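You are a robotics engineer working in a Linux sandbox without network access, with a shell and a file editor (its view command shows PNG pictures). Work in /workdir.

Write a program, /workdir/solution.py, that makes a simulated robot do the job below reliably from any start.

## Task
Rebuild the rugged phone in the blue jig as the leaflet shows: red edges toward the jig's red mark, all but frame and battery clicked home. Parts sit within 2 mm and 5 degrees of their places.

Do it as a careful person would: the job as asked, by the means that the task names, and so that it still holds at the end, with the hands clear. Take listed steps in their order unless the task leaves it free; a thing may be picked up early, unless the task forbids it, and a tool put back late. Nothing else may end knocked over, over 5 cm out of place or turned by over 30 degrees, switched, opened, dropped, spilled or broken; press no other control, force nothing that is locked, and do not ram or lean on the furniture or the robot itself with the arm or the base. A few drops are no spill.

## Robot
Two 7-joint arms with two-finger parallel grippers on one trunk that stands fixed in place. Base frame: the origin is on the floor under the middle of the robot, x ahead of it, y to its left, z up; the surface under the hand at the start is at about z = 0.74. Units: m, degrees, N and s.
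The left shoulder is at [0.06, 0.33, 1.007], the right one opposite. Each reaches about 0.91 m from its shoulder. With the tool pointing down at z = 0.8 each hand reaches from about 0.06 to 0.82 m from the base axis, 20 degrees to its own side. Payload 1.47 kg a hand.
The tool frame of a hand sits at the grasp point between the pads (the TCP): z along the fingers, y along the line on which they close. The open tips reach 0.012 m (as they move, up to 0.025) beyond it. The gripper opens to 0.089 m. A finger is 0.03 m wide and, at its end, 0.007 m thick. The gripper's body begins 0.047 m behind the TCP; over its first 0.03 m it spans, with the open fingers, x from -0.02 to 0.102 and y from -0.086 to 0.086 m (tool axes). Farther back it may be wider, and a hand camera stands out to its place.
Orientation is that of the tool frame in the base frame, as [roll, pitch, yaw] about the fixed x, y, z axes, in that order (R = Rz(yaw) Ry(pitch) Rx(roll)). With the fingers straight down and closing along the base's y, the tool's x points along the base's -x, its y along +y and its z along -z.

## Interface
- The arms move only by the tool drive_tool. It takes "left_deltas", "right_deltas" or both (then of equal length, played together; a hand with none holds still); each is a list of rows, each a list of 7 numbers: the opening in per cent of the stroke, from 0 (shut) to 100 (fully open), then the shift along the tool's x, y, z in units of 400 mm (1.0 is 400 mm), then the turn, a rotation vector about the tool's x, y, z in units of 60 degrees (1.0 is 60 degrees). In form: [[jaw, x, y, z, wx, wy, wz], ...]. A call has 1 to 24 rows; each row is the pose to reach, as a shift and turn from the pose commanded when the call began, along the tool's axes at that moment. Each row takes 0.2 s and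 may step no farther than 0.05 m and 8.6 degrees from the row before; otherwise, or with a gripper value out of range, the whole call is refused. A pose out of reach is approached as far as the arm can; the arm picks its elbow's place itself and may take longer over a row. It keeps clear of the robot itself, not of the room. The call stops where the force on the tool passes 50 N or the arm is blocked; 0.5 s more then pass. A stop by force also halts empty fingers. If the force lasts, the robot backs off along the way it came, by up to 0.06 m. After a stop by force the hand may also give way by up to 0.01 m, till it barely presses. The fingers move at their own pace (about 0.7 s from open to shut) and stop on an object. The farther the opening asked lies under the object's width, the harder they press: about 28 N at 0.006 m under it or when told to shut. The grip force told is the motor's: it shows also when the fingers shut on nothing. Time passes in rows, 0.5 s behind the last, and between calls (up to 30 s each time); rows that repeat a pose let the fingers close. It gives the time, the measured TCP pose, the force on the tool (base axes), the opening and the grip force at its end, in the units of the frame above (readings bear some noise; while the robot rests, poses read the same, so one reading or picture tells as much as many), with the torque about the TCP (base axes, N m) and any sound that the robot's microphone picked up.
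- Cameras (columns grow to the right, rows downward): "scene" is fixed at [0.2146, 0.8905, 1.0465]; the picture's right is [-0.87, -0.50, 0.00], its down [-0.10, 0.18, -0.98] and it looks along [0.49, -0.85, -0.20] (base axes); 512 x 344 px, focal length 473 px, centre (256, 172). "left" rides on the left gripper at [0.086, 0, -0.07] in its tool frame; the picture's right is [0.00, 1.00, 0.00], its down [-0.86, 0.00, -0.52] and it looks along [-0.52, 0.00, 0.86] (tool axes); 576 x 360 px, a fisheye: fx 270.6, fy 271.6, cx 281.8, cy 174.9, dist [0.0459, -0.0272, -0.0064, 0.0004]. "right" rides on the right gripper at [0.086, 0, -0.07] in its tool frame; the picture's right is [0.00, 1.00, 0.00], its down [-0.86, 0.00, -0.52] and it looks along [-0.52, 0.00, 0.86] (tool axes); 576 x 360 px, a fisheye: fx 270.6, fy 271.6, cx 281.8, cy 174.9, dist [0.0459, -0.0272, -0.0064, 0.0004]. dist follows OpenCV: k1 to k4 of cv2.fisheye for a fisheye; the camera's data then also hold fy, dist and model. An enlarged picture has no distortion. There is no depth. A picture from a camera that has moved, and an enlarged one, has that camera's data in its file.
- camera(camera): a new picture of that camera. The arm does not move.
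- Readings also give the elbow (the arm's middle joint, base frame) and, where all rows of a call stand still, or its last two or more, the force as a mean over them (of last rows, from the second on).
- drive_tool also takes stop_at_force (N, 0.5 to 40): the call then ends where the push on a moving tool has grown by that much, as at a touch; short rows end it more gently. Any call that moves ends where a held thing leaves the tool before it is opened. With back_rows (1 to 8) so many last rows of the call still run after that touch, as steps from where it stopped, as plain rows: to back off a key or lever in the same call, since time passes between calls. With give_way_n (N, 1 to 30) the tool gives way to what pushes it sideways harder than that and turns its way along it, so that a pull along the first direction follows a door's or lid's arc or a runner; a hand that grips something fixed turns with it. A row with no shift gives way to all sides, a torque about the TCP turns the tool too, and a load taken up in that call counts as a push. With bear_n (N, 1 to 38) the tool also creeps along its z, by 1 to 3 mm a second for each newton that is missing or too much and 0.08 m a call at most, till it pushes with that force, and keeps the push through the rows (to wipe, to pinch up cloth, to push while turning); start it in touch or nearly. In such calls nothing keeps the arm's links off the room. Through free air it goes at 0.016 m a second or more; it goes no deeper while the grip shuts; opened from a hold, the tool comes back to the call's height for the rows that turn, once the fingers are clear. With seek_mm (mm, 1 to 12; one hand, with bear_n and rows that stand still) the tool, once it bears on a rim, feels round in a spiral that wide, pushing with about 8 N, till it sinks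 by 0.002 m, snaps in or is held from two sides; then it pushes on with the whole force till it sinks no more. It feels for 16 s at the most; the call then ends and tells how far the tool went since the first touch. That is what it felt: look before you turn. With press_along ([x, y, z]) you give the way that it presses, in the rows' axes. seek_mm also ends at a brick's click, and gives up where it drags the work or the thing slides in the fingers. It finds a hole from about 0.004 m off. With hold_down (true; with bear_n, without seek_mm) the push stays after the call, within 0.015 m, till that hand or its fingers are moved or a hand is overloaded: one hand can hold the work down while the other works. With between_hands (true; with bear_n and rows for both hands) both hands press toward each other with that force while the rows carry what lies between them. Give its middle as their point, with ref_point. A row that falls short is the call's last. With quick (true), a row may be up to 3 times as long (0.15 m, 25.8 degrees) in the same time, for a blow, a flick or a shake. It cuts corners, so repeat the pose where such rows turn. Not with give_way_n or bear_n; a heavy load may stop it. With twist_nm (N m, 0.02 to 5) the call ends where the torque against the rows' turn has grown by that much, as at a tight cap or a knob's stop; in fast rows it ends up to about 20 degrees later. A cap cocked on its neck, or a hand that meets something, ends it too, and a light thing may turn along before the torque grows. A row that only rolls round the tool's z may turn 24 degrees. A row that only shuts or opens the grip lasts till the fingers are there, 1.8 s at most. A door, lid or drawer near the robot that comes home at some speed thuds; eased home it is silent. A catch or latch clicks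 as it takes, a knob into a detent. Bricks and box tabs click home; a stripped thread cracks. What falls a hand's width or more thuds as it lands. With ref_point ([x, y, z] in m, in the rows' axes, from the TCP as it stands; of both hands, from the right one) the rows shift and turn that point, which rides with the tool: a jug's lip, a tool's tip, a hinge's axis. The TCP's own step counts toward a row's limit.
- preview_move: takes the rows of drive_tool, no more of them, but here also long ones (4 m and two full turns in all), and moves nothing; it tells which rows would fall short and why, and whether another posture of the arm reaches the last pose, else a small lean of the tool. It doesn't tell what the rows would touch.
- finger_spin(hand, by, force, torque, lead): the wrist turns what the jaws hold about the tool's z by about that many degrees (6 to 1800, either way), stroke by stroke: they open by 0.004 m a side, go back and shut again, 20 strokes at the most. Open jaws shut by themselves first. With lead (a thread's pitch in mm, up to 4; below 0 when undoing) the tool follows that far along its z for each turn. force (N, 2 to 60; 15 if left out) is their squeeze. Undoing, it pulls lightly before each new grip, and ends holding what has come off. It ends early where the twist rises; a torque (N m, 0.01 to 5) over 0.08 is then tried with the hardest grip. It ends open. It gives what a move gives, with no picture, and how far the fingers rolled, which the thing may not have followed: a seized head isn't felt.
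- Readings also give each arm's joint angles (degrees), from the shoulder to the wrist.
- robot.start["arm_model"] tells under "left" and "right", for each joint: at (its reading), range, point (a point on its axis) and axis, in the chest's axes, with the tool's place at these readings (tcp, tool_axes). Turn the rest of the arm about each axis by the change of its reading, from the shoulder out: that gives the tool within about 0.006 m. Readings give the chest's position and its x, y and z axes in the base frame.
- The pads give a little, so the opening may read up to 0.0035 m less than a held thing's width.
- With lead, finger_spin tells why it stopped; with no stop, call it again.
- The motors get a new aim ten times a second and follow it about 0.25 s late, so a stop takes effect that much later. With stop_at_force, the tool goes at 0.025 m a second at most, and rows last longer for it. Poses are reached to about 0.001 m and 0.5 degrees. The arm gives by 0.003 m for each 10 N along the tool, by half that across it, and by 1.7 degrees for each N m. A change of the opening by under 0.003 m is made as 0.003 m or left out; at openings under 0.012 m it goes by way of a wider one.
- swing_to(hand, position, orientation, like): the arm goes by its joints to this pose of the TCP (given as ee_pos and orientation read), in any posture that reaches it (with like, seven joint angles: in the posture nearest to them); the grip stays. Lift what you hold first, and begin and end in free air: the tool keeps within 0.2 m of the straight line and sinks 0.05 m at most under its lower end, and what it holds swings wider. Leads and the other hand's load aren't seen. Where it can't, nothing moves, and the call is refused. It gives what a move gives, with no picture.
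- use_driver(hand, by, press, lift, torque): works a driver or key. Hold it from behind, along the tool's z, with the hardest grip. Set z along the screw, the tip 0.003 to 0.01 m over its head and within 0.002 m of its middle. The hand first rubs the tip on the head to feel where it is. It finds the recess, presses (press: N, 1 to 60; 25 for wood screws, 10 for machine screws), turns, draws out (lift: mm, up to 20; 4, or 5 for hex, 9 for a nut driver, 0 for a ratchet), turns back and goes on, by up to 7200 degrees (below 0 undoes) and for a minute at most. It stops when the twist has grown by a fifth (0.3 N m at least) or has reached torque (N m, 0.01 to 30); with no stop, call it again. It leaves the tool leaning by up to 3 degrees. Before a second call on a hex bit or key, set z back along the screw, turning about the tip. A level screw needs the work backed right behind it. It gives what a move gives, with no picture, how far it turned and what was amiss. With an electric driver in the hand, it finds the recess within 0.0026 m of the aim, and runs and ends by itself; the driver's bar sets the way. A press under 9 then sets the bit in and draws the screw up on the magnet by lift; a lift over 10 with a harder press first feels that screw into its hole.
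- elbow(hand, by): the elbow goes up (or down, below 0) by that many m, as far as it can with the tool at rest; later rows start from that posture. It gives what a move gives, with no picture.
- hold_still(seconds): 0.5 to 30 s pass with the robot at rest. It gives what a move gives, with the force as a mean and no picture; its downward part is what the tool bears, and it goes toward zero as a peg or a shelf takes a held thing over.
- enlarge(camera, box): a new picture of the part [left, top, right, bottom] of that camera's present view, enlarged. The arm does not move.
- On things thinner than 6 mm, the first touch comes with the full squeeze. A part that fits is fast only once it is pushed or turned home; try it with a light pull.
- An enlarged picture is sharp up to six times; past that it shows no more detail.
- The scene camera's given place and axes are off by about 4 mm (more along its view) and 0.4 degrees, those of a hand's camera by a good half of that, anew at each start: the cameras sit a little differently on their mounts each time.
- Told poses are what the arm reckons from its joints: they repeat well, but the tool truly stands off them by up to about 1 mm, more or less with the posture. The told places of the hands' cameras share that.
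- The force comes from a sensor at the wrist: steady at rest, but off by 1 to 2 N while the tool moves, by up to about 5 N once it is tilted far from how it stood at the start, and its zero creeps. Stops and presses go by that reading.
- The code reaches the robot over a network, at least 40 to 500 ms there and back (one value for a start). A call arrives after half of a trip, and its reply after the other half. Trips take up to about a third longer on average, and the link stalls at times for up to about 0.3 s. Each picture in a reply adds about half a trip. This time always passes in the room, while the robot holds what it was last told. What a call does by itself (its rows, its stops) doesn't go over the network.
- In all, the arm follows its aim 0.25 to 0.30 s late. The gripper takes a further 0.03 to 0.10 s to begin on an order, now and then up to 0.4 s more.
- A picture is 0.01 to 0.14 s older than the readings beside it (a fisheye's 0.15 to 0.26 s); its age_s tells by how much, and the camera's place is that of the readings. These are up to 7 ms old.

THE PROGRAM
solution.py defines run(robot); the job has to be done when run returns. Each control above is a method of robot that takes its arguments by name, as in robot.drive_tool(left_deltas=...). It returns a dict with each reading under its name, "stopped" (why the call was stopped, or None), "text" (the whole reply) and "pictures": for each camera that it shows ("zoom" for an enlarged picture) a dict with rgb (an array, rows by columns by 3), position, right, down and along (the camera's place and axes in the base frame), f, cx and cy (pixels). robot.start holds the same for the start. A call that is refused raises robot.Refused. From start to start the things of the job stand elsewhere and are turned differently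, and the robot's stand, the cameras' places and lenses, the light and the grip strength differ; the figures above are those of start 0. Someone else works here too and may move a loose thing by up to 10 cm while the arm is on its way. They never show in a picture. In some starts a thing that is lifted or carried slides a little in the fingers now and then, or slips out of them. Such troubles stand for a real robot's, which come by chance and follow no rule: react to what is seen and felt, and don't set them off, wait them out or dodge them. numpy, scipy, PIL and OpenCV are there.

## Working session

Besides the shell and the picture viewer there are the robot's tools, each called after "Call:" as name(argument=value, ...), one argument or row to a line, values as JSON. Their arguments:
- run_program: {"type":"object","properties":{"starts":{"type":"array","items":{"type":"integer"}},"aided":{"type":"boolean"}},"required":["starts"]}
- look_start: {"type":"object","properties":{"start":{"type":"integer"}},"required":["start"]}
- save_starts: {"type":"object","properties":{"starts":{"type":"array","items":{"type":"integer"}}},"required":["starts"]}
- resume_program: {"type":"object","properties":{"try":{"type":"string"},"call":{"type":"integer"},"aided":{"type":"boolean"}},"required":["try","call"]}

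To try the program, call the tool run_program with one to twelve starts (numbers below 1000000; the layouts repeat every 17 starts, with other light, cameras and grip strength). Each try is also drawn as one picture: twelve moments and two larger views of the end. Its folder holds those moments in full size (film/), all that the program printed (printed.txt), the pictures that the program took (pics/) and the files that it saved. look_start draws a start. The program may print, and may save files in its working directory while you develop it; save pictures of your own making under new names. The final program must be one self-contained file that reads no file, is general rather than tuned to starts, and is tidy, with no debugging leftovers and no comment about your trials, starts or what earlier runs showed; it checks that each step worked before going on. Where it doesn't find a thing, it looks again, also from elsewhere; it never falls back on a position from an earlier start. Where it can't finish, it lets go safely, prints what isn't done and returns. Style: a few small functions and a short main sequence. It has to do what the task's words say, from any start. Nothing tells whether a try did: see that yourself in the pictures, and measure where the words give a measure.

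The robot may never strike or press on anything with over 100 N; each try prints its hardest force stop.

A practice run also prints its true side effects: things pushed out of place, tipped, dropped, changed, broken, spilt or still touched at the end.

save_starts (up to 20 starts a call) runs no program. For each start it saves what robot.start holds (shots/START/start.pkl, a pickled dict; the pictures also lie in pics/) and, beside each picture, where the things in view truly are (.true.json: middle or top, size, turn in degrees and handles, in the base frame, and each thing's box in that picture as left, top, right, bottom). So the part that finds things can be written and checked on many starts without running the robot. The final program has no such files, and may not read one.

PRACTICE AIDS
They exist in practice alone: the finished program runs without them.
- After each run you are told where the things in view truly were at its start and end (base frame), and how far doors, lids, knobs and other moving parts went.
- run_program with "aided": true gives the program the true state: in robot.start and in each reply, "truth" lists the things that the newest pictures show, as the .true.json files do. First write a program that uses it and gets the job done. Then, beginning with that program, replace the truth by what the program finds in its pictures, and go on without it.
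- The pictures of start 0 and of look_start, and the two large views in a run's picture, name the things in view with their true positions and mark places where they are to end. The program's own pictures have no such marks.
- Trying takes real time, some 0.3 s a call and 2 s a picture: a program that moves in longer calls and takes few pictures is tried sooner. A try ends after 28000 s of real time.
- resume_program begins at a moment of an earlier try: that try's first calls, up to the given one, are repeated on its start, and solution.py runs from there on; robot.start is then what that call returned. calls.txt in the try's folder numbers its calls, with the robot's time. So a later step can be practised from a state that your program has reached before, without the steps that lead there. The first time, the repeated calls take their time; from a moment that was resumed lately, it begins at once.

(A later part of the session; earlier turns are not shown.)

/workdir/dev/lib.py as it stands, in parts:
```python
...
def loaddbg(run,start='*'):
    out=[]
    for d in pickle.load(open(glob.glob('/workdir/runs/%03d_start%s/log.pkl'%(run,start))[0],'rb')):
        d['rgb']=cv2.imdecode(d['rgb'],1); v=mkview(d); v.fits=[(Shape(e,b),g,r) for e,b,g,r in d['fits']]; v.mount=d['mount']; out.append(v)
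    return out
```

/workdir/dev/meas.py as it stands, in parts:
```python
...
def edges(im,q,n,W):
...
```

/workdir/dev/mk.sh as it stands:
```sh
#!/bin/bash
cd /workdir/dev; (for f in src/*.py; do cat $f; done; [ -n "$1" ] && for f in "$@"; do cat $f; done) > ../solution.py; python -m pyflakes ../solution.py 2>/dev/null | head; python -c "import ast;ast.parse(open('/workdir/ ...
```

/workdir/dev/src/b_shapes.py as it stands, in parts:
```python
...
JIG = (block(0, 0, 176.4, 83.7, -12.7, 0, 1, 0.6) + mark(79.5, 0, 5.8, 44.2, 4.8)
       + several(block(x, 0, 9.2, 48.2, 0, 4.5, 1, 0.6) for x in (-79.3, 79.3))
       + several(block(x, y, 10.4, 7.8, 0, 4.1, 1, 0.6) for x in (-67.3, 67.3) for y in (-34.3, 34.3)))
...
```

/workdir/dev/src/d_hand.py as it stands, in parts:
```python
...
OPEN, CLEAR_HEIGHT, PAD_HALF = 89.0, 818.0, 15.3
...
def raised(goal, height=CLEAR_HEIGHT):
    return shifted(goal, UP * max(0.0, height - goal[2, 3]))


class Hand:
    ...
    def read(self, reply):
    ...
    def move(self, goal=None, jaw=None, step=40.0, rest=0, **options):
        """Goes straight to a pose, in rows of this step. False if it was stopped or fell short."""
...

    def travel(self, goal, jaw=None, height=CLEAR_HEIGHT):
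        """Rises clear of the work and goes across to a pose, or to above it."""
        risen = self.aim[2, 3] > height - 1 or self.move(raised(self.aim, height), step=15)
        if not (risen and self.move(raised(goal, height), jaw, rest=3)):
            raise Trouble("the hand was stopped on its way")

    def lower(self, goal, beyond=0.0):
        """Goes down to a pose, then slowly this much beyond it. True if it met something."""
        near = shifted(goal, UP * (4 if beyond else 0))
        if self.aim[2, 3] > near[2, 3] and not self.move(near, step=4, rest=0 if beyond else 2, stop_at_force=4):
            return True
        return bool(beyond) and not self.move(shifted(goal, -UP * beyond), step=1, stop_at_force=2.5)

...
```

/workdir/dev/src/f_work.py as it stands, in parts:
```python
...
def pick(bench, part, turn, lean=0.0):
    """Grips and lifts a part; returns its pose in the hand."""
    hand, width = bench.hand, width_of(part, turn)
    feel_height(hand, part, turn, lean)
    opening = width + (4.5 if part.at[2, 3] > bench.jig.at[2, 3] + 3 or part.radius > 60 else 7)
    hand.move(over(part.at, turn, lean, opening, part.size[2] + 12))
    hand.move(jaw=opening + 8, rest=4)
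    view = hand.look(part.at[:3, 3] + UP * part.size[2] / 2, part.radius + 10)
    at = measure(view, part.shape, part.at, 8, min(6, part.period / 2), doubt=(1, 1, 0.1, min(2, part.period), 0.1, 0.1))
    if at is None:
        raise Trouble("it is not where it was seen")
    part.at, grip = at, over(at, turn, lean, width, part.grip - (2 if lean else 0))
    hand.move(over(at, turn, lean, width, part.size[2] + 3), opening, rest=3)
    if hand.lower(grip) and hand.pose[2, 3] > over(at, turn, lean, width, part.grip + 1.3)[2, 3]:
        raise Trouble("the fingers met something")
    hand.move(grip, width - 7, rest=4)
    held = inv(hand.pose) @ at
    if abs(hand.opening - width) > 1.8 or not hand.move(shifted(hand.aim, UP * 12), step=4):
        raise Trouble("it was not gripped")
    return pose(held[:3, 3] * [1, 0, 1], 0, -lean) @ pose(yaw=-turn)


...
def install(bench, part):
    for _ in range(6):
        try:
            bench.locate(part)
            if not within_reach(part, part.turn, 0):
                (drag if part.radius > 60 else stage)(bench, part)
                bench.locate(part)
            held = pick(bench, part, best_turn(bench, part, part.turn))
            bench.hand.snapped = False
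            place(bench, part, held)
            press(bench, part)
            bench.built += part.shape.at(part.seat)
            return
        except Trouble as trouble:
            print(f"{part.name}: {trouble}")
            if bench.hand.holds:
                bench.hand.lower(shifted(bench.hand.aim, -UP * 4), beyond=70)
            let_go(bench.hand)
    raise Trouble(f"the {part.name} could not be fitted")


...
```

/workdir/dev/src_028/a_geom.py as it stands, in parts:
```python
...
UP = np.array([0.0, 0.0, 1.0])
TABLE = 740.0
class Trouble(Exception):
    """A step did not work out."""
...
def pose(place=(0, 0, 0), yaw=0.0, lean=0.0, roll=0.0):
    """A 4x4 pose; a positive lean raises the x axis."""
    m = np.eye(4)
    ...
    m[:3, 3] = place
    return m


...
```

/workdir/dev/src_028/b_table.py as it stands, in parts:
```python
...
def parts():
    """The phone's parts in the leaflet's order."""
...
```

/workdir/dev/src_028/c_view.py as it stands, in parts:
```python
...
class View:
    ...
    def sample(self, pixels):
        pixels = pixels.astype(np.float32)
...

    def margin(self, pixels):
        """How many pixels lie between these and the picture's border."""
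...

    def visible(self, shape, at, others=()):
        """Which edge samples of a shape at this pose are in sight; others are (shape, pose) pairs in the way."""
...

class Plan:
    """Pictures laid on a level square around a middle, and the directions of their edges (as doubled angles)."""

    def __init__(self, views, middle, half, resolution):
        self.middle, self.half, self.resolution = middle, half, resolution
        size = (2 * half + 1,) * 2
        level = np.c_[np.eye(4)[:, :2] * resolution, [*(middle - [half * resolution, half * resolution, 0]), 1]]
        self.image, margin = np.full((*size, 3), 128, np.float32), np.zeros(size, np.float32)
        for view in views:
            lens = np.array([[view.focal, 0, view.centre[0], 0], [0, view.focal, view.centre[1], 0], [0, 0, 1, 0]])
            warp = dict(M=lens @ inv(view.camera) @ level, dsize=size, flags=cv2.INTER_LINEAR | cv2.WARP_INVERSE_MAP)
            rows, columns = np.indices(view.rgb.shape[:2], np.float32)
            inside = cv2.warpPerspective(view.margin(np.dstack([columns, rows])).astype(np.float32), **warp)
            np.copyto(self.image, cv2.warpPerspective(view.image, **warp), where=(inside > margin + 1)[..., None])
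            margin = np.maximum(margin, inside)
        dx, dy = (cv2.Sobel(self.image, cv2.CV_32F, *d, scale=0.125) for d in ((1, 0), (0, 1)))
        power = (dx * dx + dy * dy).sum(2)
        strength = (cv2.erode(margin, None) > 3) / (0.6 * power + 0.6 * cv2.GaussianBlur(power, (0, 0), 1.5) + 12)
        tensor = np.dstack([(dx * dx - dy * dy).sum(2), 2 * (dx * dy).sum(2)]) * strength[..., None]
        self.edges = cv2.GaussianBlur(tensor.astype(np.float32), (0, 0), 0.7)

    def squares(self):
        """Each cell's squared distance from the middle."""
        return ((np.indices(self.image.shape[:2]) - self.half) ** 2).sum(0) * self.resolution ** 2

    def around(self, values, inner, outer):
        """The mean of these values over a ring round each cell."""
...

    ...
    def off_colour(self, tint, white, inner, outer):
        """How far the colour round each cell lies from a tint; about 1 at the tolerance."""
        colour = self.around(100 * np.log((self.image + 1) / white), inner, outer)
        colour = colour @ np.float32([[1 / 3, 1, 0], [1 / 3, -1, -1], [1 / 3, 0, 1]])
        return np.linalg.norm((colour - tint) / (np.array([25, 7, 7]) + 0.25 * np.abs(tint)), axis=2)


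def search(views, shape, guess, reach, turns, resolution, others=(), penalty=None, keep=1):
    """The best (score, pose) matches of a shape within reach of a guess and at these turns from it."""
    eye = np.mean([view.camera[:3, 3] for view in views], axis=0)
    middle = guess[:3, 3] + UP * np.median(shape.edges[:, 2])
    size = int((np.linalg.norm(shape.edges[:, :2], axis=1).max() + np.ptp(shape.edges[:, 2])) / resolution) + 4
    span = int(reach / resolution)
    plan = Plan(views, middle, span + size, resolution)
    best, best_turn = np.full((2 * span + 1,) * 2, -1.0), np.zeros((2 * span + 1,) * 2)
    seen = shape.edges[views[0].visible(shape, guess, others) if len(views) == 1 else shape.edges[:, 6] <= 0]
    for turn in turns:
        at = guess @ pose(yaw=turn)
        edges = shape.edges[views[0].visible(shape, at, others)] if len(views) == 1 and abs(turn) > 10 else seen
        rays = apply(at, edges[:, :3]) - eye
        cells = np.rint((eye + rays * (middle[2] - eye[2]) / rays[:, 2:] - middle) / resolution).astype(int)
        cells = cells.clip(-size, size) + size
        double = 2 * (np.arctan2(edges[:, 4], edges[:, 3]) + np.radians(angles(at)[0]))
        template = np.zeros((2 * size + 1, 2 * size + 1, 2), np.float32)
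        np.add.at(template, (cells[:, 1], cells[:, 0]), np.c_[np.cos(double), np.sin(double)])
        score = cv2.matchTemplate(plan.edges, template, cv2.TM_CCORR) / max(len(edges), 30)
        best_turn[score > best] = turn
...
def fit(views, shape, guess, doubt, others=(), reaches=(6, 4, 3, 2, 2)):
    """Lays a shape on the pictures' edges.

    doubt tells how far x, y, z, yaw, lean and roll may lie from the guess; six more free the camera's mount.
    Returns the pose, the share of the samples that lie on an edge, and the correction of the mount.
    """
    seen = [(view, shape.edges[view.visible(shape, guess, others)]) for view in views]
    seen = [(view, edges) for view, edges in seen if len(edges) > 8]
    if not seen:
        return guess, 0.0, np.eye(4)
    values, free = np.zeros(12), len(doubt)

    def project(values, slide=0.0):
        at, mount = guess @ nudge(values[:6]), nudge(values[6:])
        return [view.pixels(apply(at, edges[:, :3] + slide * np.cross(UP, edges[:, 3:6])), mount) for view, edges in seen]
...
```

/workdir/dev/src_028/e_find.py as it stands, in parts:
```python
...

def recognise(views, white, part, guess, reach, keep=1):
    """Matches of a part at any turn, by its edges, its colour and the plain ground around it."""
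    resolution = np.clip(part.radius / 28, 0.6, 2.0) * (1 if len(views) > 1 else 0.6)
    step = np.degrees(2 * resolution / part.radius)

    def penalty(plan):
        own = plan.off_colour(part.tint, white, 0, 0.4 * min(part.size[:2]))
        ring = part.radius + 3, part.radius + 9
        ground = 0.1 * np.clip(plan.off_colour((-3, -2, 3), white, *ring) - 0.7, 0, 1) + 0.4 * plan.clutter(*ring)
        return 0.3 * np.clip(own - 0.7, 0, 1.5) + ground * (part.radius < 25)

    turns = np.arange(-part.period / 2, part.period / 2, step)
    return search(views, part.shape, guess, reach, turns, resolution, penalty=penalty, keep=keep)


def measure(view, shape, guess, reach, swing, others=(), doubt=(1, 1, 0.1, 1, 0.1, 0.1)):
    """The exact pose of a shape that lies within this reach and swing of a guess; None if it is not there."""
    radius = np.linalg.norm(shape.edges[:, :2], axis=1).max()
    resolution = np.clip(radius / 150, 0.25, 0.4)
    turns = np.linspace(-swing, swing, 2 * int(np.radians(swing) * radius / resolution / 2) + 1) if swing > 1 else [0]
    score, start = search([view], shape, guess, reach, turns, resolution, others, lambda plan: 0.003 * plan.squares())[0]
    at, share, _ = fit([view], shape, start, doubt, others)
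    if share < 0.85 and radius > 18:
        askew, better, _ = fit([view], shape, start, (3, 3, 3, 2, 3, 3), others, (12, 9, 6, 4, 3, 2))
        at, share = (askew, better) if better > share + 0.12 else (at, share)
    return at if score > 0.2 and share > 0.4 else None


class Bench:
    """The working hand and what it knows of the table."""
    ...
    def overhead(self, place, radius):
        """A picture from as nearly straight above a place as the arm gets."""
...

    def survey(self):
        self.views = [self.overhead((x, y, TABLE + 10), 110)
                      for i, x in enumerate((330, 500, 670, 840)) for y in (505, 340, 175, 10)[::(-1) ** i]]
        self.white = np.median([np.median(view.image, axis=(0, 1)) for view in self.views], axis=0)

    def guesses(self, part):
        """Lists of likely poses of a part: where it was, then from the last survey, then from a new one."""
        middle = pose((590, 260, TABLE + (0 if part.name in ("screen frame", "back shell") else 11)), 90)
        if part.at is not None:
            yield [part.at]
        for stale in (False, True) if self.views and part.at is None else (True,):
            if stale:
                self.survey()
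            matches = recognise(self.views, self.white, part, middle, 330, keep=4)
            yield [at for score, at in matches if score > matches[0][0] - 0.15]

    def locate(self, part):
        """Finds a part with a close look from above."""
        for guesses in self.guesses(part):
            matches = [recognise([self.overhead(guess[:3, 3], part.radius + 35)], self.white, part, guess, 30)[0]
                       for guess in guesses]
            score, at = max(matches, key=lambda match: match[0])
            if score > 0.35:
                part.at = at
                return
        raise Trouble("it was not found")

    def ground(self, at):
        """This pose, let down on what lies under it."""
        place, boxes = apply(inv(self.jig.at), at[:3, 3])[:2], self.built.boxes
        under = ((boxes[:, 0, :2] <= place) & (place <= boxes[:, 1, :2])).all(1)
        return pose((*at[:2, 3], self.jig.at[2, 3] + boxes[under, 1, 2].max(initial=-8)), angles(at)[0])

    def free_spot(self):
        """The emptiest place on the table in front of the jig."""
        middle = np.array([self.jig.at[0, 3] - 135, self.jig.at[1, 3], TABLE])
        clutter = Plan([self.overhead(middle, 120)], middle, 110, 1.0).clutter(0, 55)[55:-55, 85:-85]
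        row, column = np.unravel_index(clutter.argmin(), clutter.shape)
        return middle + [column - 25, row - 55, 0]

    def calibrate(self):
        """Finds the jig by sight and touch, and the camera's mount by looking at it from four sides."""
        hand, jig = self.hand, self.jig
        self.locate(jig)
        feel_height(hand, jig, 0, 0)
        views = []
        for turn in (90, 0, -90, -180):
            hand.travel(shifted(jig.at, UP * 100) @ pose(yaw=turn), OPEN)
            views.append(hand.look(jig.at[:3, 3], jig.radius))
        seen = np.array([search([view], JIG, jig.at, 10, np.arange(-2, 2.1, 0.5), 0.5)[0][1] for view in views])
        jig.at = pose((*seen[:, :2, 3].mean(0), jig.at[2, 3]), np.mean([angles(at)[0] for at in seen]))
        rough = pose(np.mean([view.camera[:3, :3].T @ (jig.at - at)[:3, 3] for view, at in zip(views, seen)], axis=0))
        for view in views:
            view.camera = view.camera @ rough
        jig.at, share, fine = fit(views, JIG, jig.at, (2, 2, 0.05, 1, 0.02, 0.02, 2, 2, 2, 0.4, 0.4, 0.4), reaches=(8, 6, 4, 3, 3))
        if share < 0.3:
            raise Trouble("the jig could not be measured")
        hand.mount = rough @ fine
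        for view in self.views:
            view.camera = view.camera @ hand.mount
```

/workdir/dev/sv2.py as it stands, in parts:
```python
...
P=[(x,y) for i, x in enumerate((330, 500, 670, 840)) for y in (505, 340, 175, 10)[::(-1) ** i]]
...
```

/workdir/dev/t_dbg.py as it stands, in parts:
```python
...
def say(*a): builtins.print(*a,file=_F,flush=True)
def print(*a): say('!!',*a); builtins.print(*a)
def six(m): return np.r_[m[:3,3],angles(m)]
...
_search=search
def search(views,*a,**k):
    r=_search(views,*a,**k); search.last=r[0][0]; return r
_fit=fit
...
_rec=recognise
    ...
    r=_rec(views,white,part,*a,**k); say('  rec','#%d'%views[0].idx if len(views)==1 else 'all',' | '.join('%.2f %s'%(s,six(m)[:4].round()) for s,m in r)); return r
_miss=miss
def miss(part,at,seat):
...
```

```bash
cd /workdir/dev; cp -r src src_033; cat > ed.py <<'E'
def sub(f,a,b):
    f='/workdir/dev/src/'+f; s=open(f).read(); assert s.count(a)==1,(f,a,s.count(a)); open(f,'w').write(s.replace(a,b))
def between(f,a,b,new):
    f='/workdir/dev/src/'+f; s=open(f).read(); i=s.index(a); j=s.index(b,i) if b else len(s); open(f,'w').write(s[:i]+new+s[j:])
E
python - <<'E'
from ed import *
between('c_view.py','class Plan:','    def squares','''class Plan:
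    """A picture laid on a level square around a middle, and the directions of its edges (as doubled angles)."""

    def __init__(self, view, middle, half, resolution):
        self.half, self.resolution = half, resolution
        rows, columns = (np.indices((2 * half + 1,) * 2) - half) * resolution
        pixels = view.pixels(middle + np.dstack([columns, rows, 0 * rows]))
        self.image = view.sample(pixels)
        dx, dy = (cv2.Sobel(self.image, cv2.CV_32F, *d, scale=0.125) for d in ((1, 0), (0, 1)))
        power = (dx * dx + dy * dy).sum(2)
        strength = (view.margin(pixels) > 4) / (0.6 * power + 0.6 * cv2.GaussianBlur(power, (0, 0), 1.5) + 12)
        tensor = np.dstack([(dx * dx - dy * dy).sum(2), 2 * (dx * dy).sum(2)]) * strength[..., None]
        self.edges = cv2.GaussianBlur(tensor.astype(np.float32), (0, 0), 0.7)

''')
sub('c_view.py','def search(views,','def search(view,')
sub('c_view.py','''    eye = np.mean([view.camera[:3, 3] for view in views], axis=0)
    middle = guess[:3, 3] + UP * np.median(shape.edges[:, 2])
''','''    eye, middle = view.camera[:3, 3], guess[:3, 3] + UP * np.median(shape.edges[:, 2])
''')
sub('c_view.py','Plan(views, middle, span','Plan(view, middle, span')
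sub('c_view.py','shape.edges[views[0].visible(shape, guess, others) if len(views) == 1 else shape.edges[:, 6] <= 0]','shape.edges[view.visible(shape, guess, others)]')
sub('c_view.py','shape.edges[views[0].visible(shape, at, others)] if len(views) == 1 and abs(turn) > 10 else seen','shape.edges[view.visible(shape, at, others)] if abs(turn) > 10 else seen')
e='e_find.py'
between(e,'def recognise(','    def penalty','''SURVEY = [(x, y) for i, x in enumerate((330, 500, 670, 840)) for y in (505, 340, 175, 10)[::(-1) ** i]]
WORK_DEPTH = 272.0  # from the jig to just before the leaflet


def recognise(view, white, part, guess, reach, keep=1):
    """Matches of a part at any turn, by its edges, its colour and the plain ground around it."""
    resolution = np.clip(part.radius / 45, 0.33, 1.2) * (1.6 if reach > 50 else 1)
    step = np.degrees(2 * resolution / part.radius)

''')
sub(e,'return search(views, part.shape','return search(view, part.shape')
sub(e,'score, start = search([view],','score, start = search(view,')
sub(e,'search([view], JIG','search(view, JIG')
sub(e,'Plan([self.overhead(middle, 120)],','Plan(self.overhead(middle, 120),')
between(e,'    def survey(self)','    def ground','''    def survey(self):
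        self.views = [self.overhead((*spot, TABLE + 10), 110) for spot in SURVEY]
        self.white = np.median([np.median(view.image, axis=(0, 1)) for view in self.views], axis=0)

    def likely(self, part):
        """The poses in the work area at which the survey shows something like a part."""
        height = TABLE + (0 if part.radius > 60 and part is not self.jig else 11)
        depth = np.inf if part is self.jig else self.jig.at[0, 3] + WORK_DEPTH
        matches = [match for spot, view in zip(SURVEY, self.views) if spot[0] - 90 < depth
                   for match in recognise(view, self.white, part, pose((*spot, height), 90), 90, keep=3) if match[1][0, 3] < depth]
        matches.sort(key=lambda match: -match[0])
        poses = []
        for score, at in matches:
            if score > matches[0][0] - 0.15 and all(np.linalg.norm((at - other)[:2, 3]) > 20 for other in poses):
                poses.append(at)
        return poses[:5]

    def guesses(self, part):
        """Poses to look at, and the score that counts there: where a part was, by the last survey, by a new one."""
        if part.at is not None:
            yield [part.at], 0.35
        elif self.views:
            yield self.likely(part), 0.53
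        self.survey()
        yield self.likely(part), 0.42

    def locate(self, part):
        """Finds a part with a close look from above."""
        for guesses, enough in self.guesses(part):
            matches = [recognise(self.overhead(guess[:3, 3], part.radius + 35), self.white, part, guess, 30)[0]
                       for guess in guesses]
            score, at = max(matches, key=lambda match: match[0])
            if score > enough:
                part.at = at
                return
        raise Trouble("it was not found")

''')
h='d_hand.py'
between(h,'    def travel(','    def lower','''    def travel(self, goal, jaw=None, height=CLEAR_HEIGHT):
        """Rises clear of the work and goes across to a pose, or to above it; a long way down is felt out."""
        goal = raised(goal, height)
        risen = self.aim[2, 3] > height - 1 or self.move(raised(self.aim, height), step=15)
        guard = dict(stop_at_force=14) if goal[2, 3] < min(self.aim[2, 3] - 60, CLEAR_HEIGHT + 10) else {}
        if not (risen and self.move(raised(goal, 900) if guard else goal, jaw, rest=0 if guard else 3)):
            raise Trouble("the hand was stopped on its way")
''')
E
grep -n "travel" src/*.py
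```

```text
src/d_hand.py:76:    def travel(self, goal, jaw=None, height=CLEAR_HEIGHT):
src/e_find.py:49:        self.hand.travel(pose((np.clip(place[0] + radius / 2 - 38, 350, 620), np.clip(place[1], 0, 600), 990), 0, 31), OPEN)
src/e_find.py:109:            hand.travel(shifted(jig.at, UP * 100) @ pose(yaw=turn), OPEN)
src/f_work.py:14:    hand.travel(top, opening)
src/f_work.py:56:        hand.travel(there, height=clear + (there - goal)[2, 3])
src/f_work.py:193:    bench.hand.travel(pose((400, 400, 1000)), OPEN)
```

```bash
cd /workdir/dev; python - <<'E'
from ed import *
h='d_hand.py'; w='f_work.py'
between(h,'    def travel(','    def lower','''    def travel(self, goal, jaw=None, height=CLEAR_HEIGHT, **options):
        """Rises clear of the work and goes across to a pose, or to above it."""
        risen = self.aim[2, 3] > height - 1 or self.move(raised(self.aim, height), step=15)
        if not (risen and self.move(raised(goal, height), jaw, rest=3, **options)):
            raise Trouble("the hand was stopped on its way")

''')
sub(w,'    hand.travel(top, opening)\n','    hand.travel(top, opening, stop_at_force=14)\n')
sub(w,'part.grip + 1.3)[2, 3]','part.grip + 2.4)[2, 3]')
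sub(w,'    hand.move(grip, width - 7, rest=4)\n','    hand.move(raised(grip, hand.pose[2, 3] - 0.5), width - 7, rest=4)\n')
sub(w,'''    except Trouble as trouble:
        print(f"Stopped: {trouble}. Not fitted: {', '.join(part.name for part in todo)}.")
    bench.hand.travel(pose((400, 400, 1000)), OPEN)
''','''    except (Trouble, robot.Refused) as trouble:
        print(f"Stopped: {trouble}. Not fitted: {', '.join(part.name for part in todo)}.")
    bench.hand.move(raised(bench.hand.aim), step=15)
    bench.hand.move(pose((400, 400, 1000)), OPEN)
''')
s=open('t_dbg.py').read()
s=s.replace("def search(views,*a,**k):\n    r=_search(views,*a,**k)","def search(view,*a,**k):\n    r=_search(view,*a,**k)")
a=s.index('def recognise('); b=s.index('_miss=miss')
s=s[:a]+'''def recognise(view,white,part,guess,reach,**k):
    r=_rec(view,white,part,guess,reach,**k)
    if reach<50: say('  rec #%d'%view.idx,' | '.join('%.2f %s'%(s,six(m)[:4].round()) for s,m in r))
    else: ALL.extend(r)
    return r
ALL=[]; _likely=Bench.likely
def likely(self,part):
    ALL.clear(); r=_likely(self,part); say('  rec all',' | '.join('%.2f %s'%(s,six(m)[:4].round()) for s,m in sorted(ALL,key=lambda q:-q[0]) if any(m is x for x in r))); return r
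Bench.likely=likely
'''+s[b:]
open('t_dbg.py','w').write(s)
E
cat > rt.py <<'E'
# offline: close-look scores of run 33 with the present recogniser
from lib import *
import re,sys
for s in (1,6,9,16,12,13):
    V=loaddbg(33,s); white=np.median([np.median(v.image,axis=(0,1)) for v in V[:16]],axis=0); P={p.name:p for p in parts()}; out=[]
    for sec in open('/workdir/runs/033_start%d/dbg.txt'%s).read().split('\n== ')[1:]:
        p=[q for n,q in P.items() if sec.startswith('install '+n)][0]
        if not any(k in p.name for k in sys.argv[1:]): continue
        for i,sc,at in re.findall(r'rec #(\d+) ([-\d.]+) \[([^\]]*)\]',sec)[:4]:
            a=[float(x) for x in at.split()]
            out.append('%s %s>%.2f'%(p.name[:4],sc,recognise(V[int(i)],white,p,pose(a[:3],90),30)[0][0]))
    print(s,', '.join(out))
E
python rt.py camera charging
```

```text
1 char 0.57>0.58, wide 0.77>0.76, wide 0.24>0.26, main 0.39>0.43, main 0.58>0.68, main 0.03>0.04, main 0.17>0.17
6 char 0.71>0.69, wide 0.76>0.76, wide 0.35>0.36, wide 0.34>0.36, main 0.61>0.66, main 0.37>0.39, main 0.38>0.42, main 0.33>0.34
9 char 0.57>0.57, wide 0.75>0.75, wide 0.28>0.30, wide 0.20>0.26, wide 0.25>0.23, main 0.61>0.68
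16 char 0.69>0.68, wide 0.77>0.76, wide 0.33>0.35, wide 0.34>0.36, wide 0.29>0.31, main 0.60>0.64
12 char 0.54>0.53, char 0.51>0.53, wide 0.76>0.77, main 0.58>0.64, main 0.05>0.06
13 char 0.69>0.65, wide 0.75>0.74, wide 0.33>0.35, wide 0.33>0.35, main 0.38>0.40, main 0.36>0.39, main 0.39>0.43, main 0.32>0.36
```

```bash
cd /workdir/dev; cat > rt2.py <<'E'
from lib import *
import re,sys,collections
D=collections.defaultdict(list)
for s in (1,6,9,16,12,13):
    V=loaddbg(33,s); white=np.median([np.median(v.image,axis=(0,1)) for v in V[:16]],axis=0); P={p.name:p for p in parts()}
    for sec in open('/workdir/runs/033_start%d/dbg.txt'%s).read().split('\n== ')[1:]:
        p=[q for n,q in P.items() if sec.startswith('install '+n)][0]
        for i,sc,at in re.findall(r'rec #(\d+) ([-\d.]+) \[([^\]]*)\]',sec):
            if float(sc)<0.505: continue
            a=[float(x) for x in at.split()]; pl=Plan(V[int(i)],np.array(a[:3])+UP*np.median(p.shape.edges[:,2]),100,0.5)
            c=pl.around(100*np.log((pl.image+1)/white),0,0.4*min(p.size[:2]))[100,100]@np.float32([[1 / 3, 1, 0], [1 / 3, -1, -1], [1 / 3, 0, 1]])
            D[p.name].append((c,pl.off_colour(p.tint,white,0,0.4*min(p.size[:2]))[100,100],p.tint))
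for k,v in D.items():
    c=np.array([x[0] for x in v]); print('%-16s'%k,v[0][2],c.mean(0).round(),c.std(0).round(1),np.round([x[1] for x in v],1))
E
python rt2.py
```

```text
screen frame     (-5, 0, 2) [-2. -0.  2.] [5.4 0.4 0.5] [0.1 0.3 0.1 0.1 0.4 0.2 0.3 0.4]
logic board      (-37, -11, 15) [-34. -10.  15.] [3.4 0.7 0.6] [0.3 0.1 0.2 0.1 0.3 0.1]
charging board   (-28, -18, -3) [-27. -15.  -1.] [15.   6.5  3.8] [1.2 0.4 1.2 0.3 1.4 1.  0.3]
wide camera      (-56, -4, 10) [-59.  -5.  11.] [4.5 0.8 1. ] [0.1 0.4 0.3 0.1 0.2 0.1]
earpiece         (-37, 2, -7) [-37.   1.  -5.] [4.3 0.1 0.6] [0.4 0.3 0.3 0.3 0.4 0.4]
main camera      (-47, -4, 9) [-54.  -5.  11.] [5.3 0.7 0.8] [0.1 0.5 0.3 0.3 0.3]
large shield     (10, -2, 4) [13. -2.  5.] [1.3 0.4 0.6] [0.1 0.2 0.2 0.1 0.3]
small shield     (-16, 23, -23) [-16.  22. -22.] [6.3 0.9 0.8] [0.4 0.4 0.1 0.1 0.1]
vibration motor  (-9, -13, 25) [ -7. -13.  27.] [2.  0.6 0.9] [0.1 0.2 0.2 0.2 0.2]
loudspeaker      (14, -2, 5) [15. -2.  5.] [3.4 0.4 0.6] [0.2 0.1 0.2 0.1 0.2]
thick battery    (14, -4, 8) [13. -4.  8.] [2.3 0.4 0.6] [0.2 0.1 0.2 0.1 0.  0.1 0.2 0.1 0.2]
back shell       (-20, 4, -37) [-17.   4. -36.] [4.8 0.3 2.7] [0.4 0.2 0.3 0.1 0.3 0.2 0.4 0.1]
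lens cover       (-33, -4, 8) [-37.  -4.   9.] [4.6 0.6 1.2] [0.1 0.5 0.  0.3 0.2]
finger sensor    (-29, -34, 7) [-28. -35.   7.] [2.6 2.2 0.5] [0.2 0.1 0.1 0.3 0.3 0.1 0.2]
card hatch       (-32, -4, 10) [-31.  -5.  10.] [3.3 0.3 0.6] [0.1 0.1 0.1 0.1 0.2 0.2 0.1]
```

```bash
cd /workdir/dev; python - <<'E'
from ed import *
sub('c_view.py','(np.array([25, 7, 7]) + 0.25 * np.abs(tint))','(np.abs(tint) * [0.25, 0.4, 0.4] + [25, 7, 7])')
sub('b_table.py','(-28, -18, -3)','(-27, -15, -2)')
sub('b_table.py','(-47, -4, 9)','(-52, -5, 10)')
E
python rt.py charging; ./mk.sh t_dbg.py
```

```text
1 char 0.57>0.67
6 char 0.71>0.69
9 char 0.57>0.66
16 char 0.69>0.68
12 char 0.54>0.62, char 0.51>0.48
13 char 0.69>0.65
```

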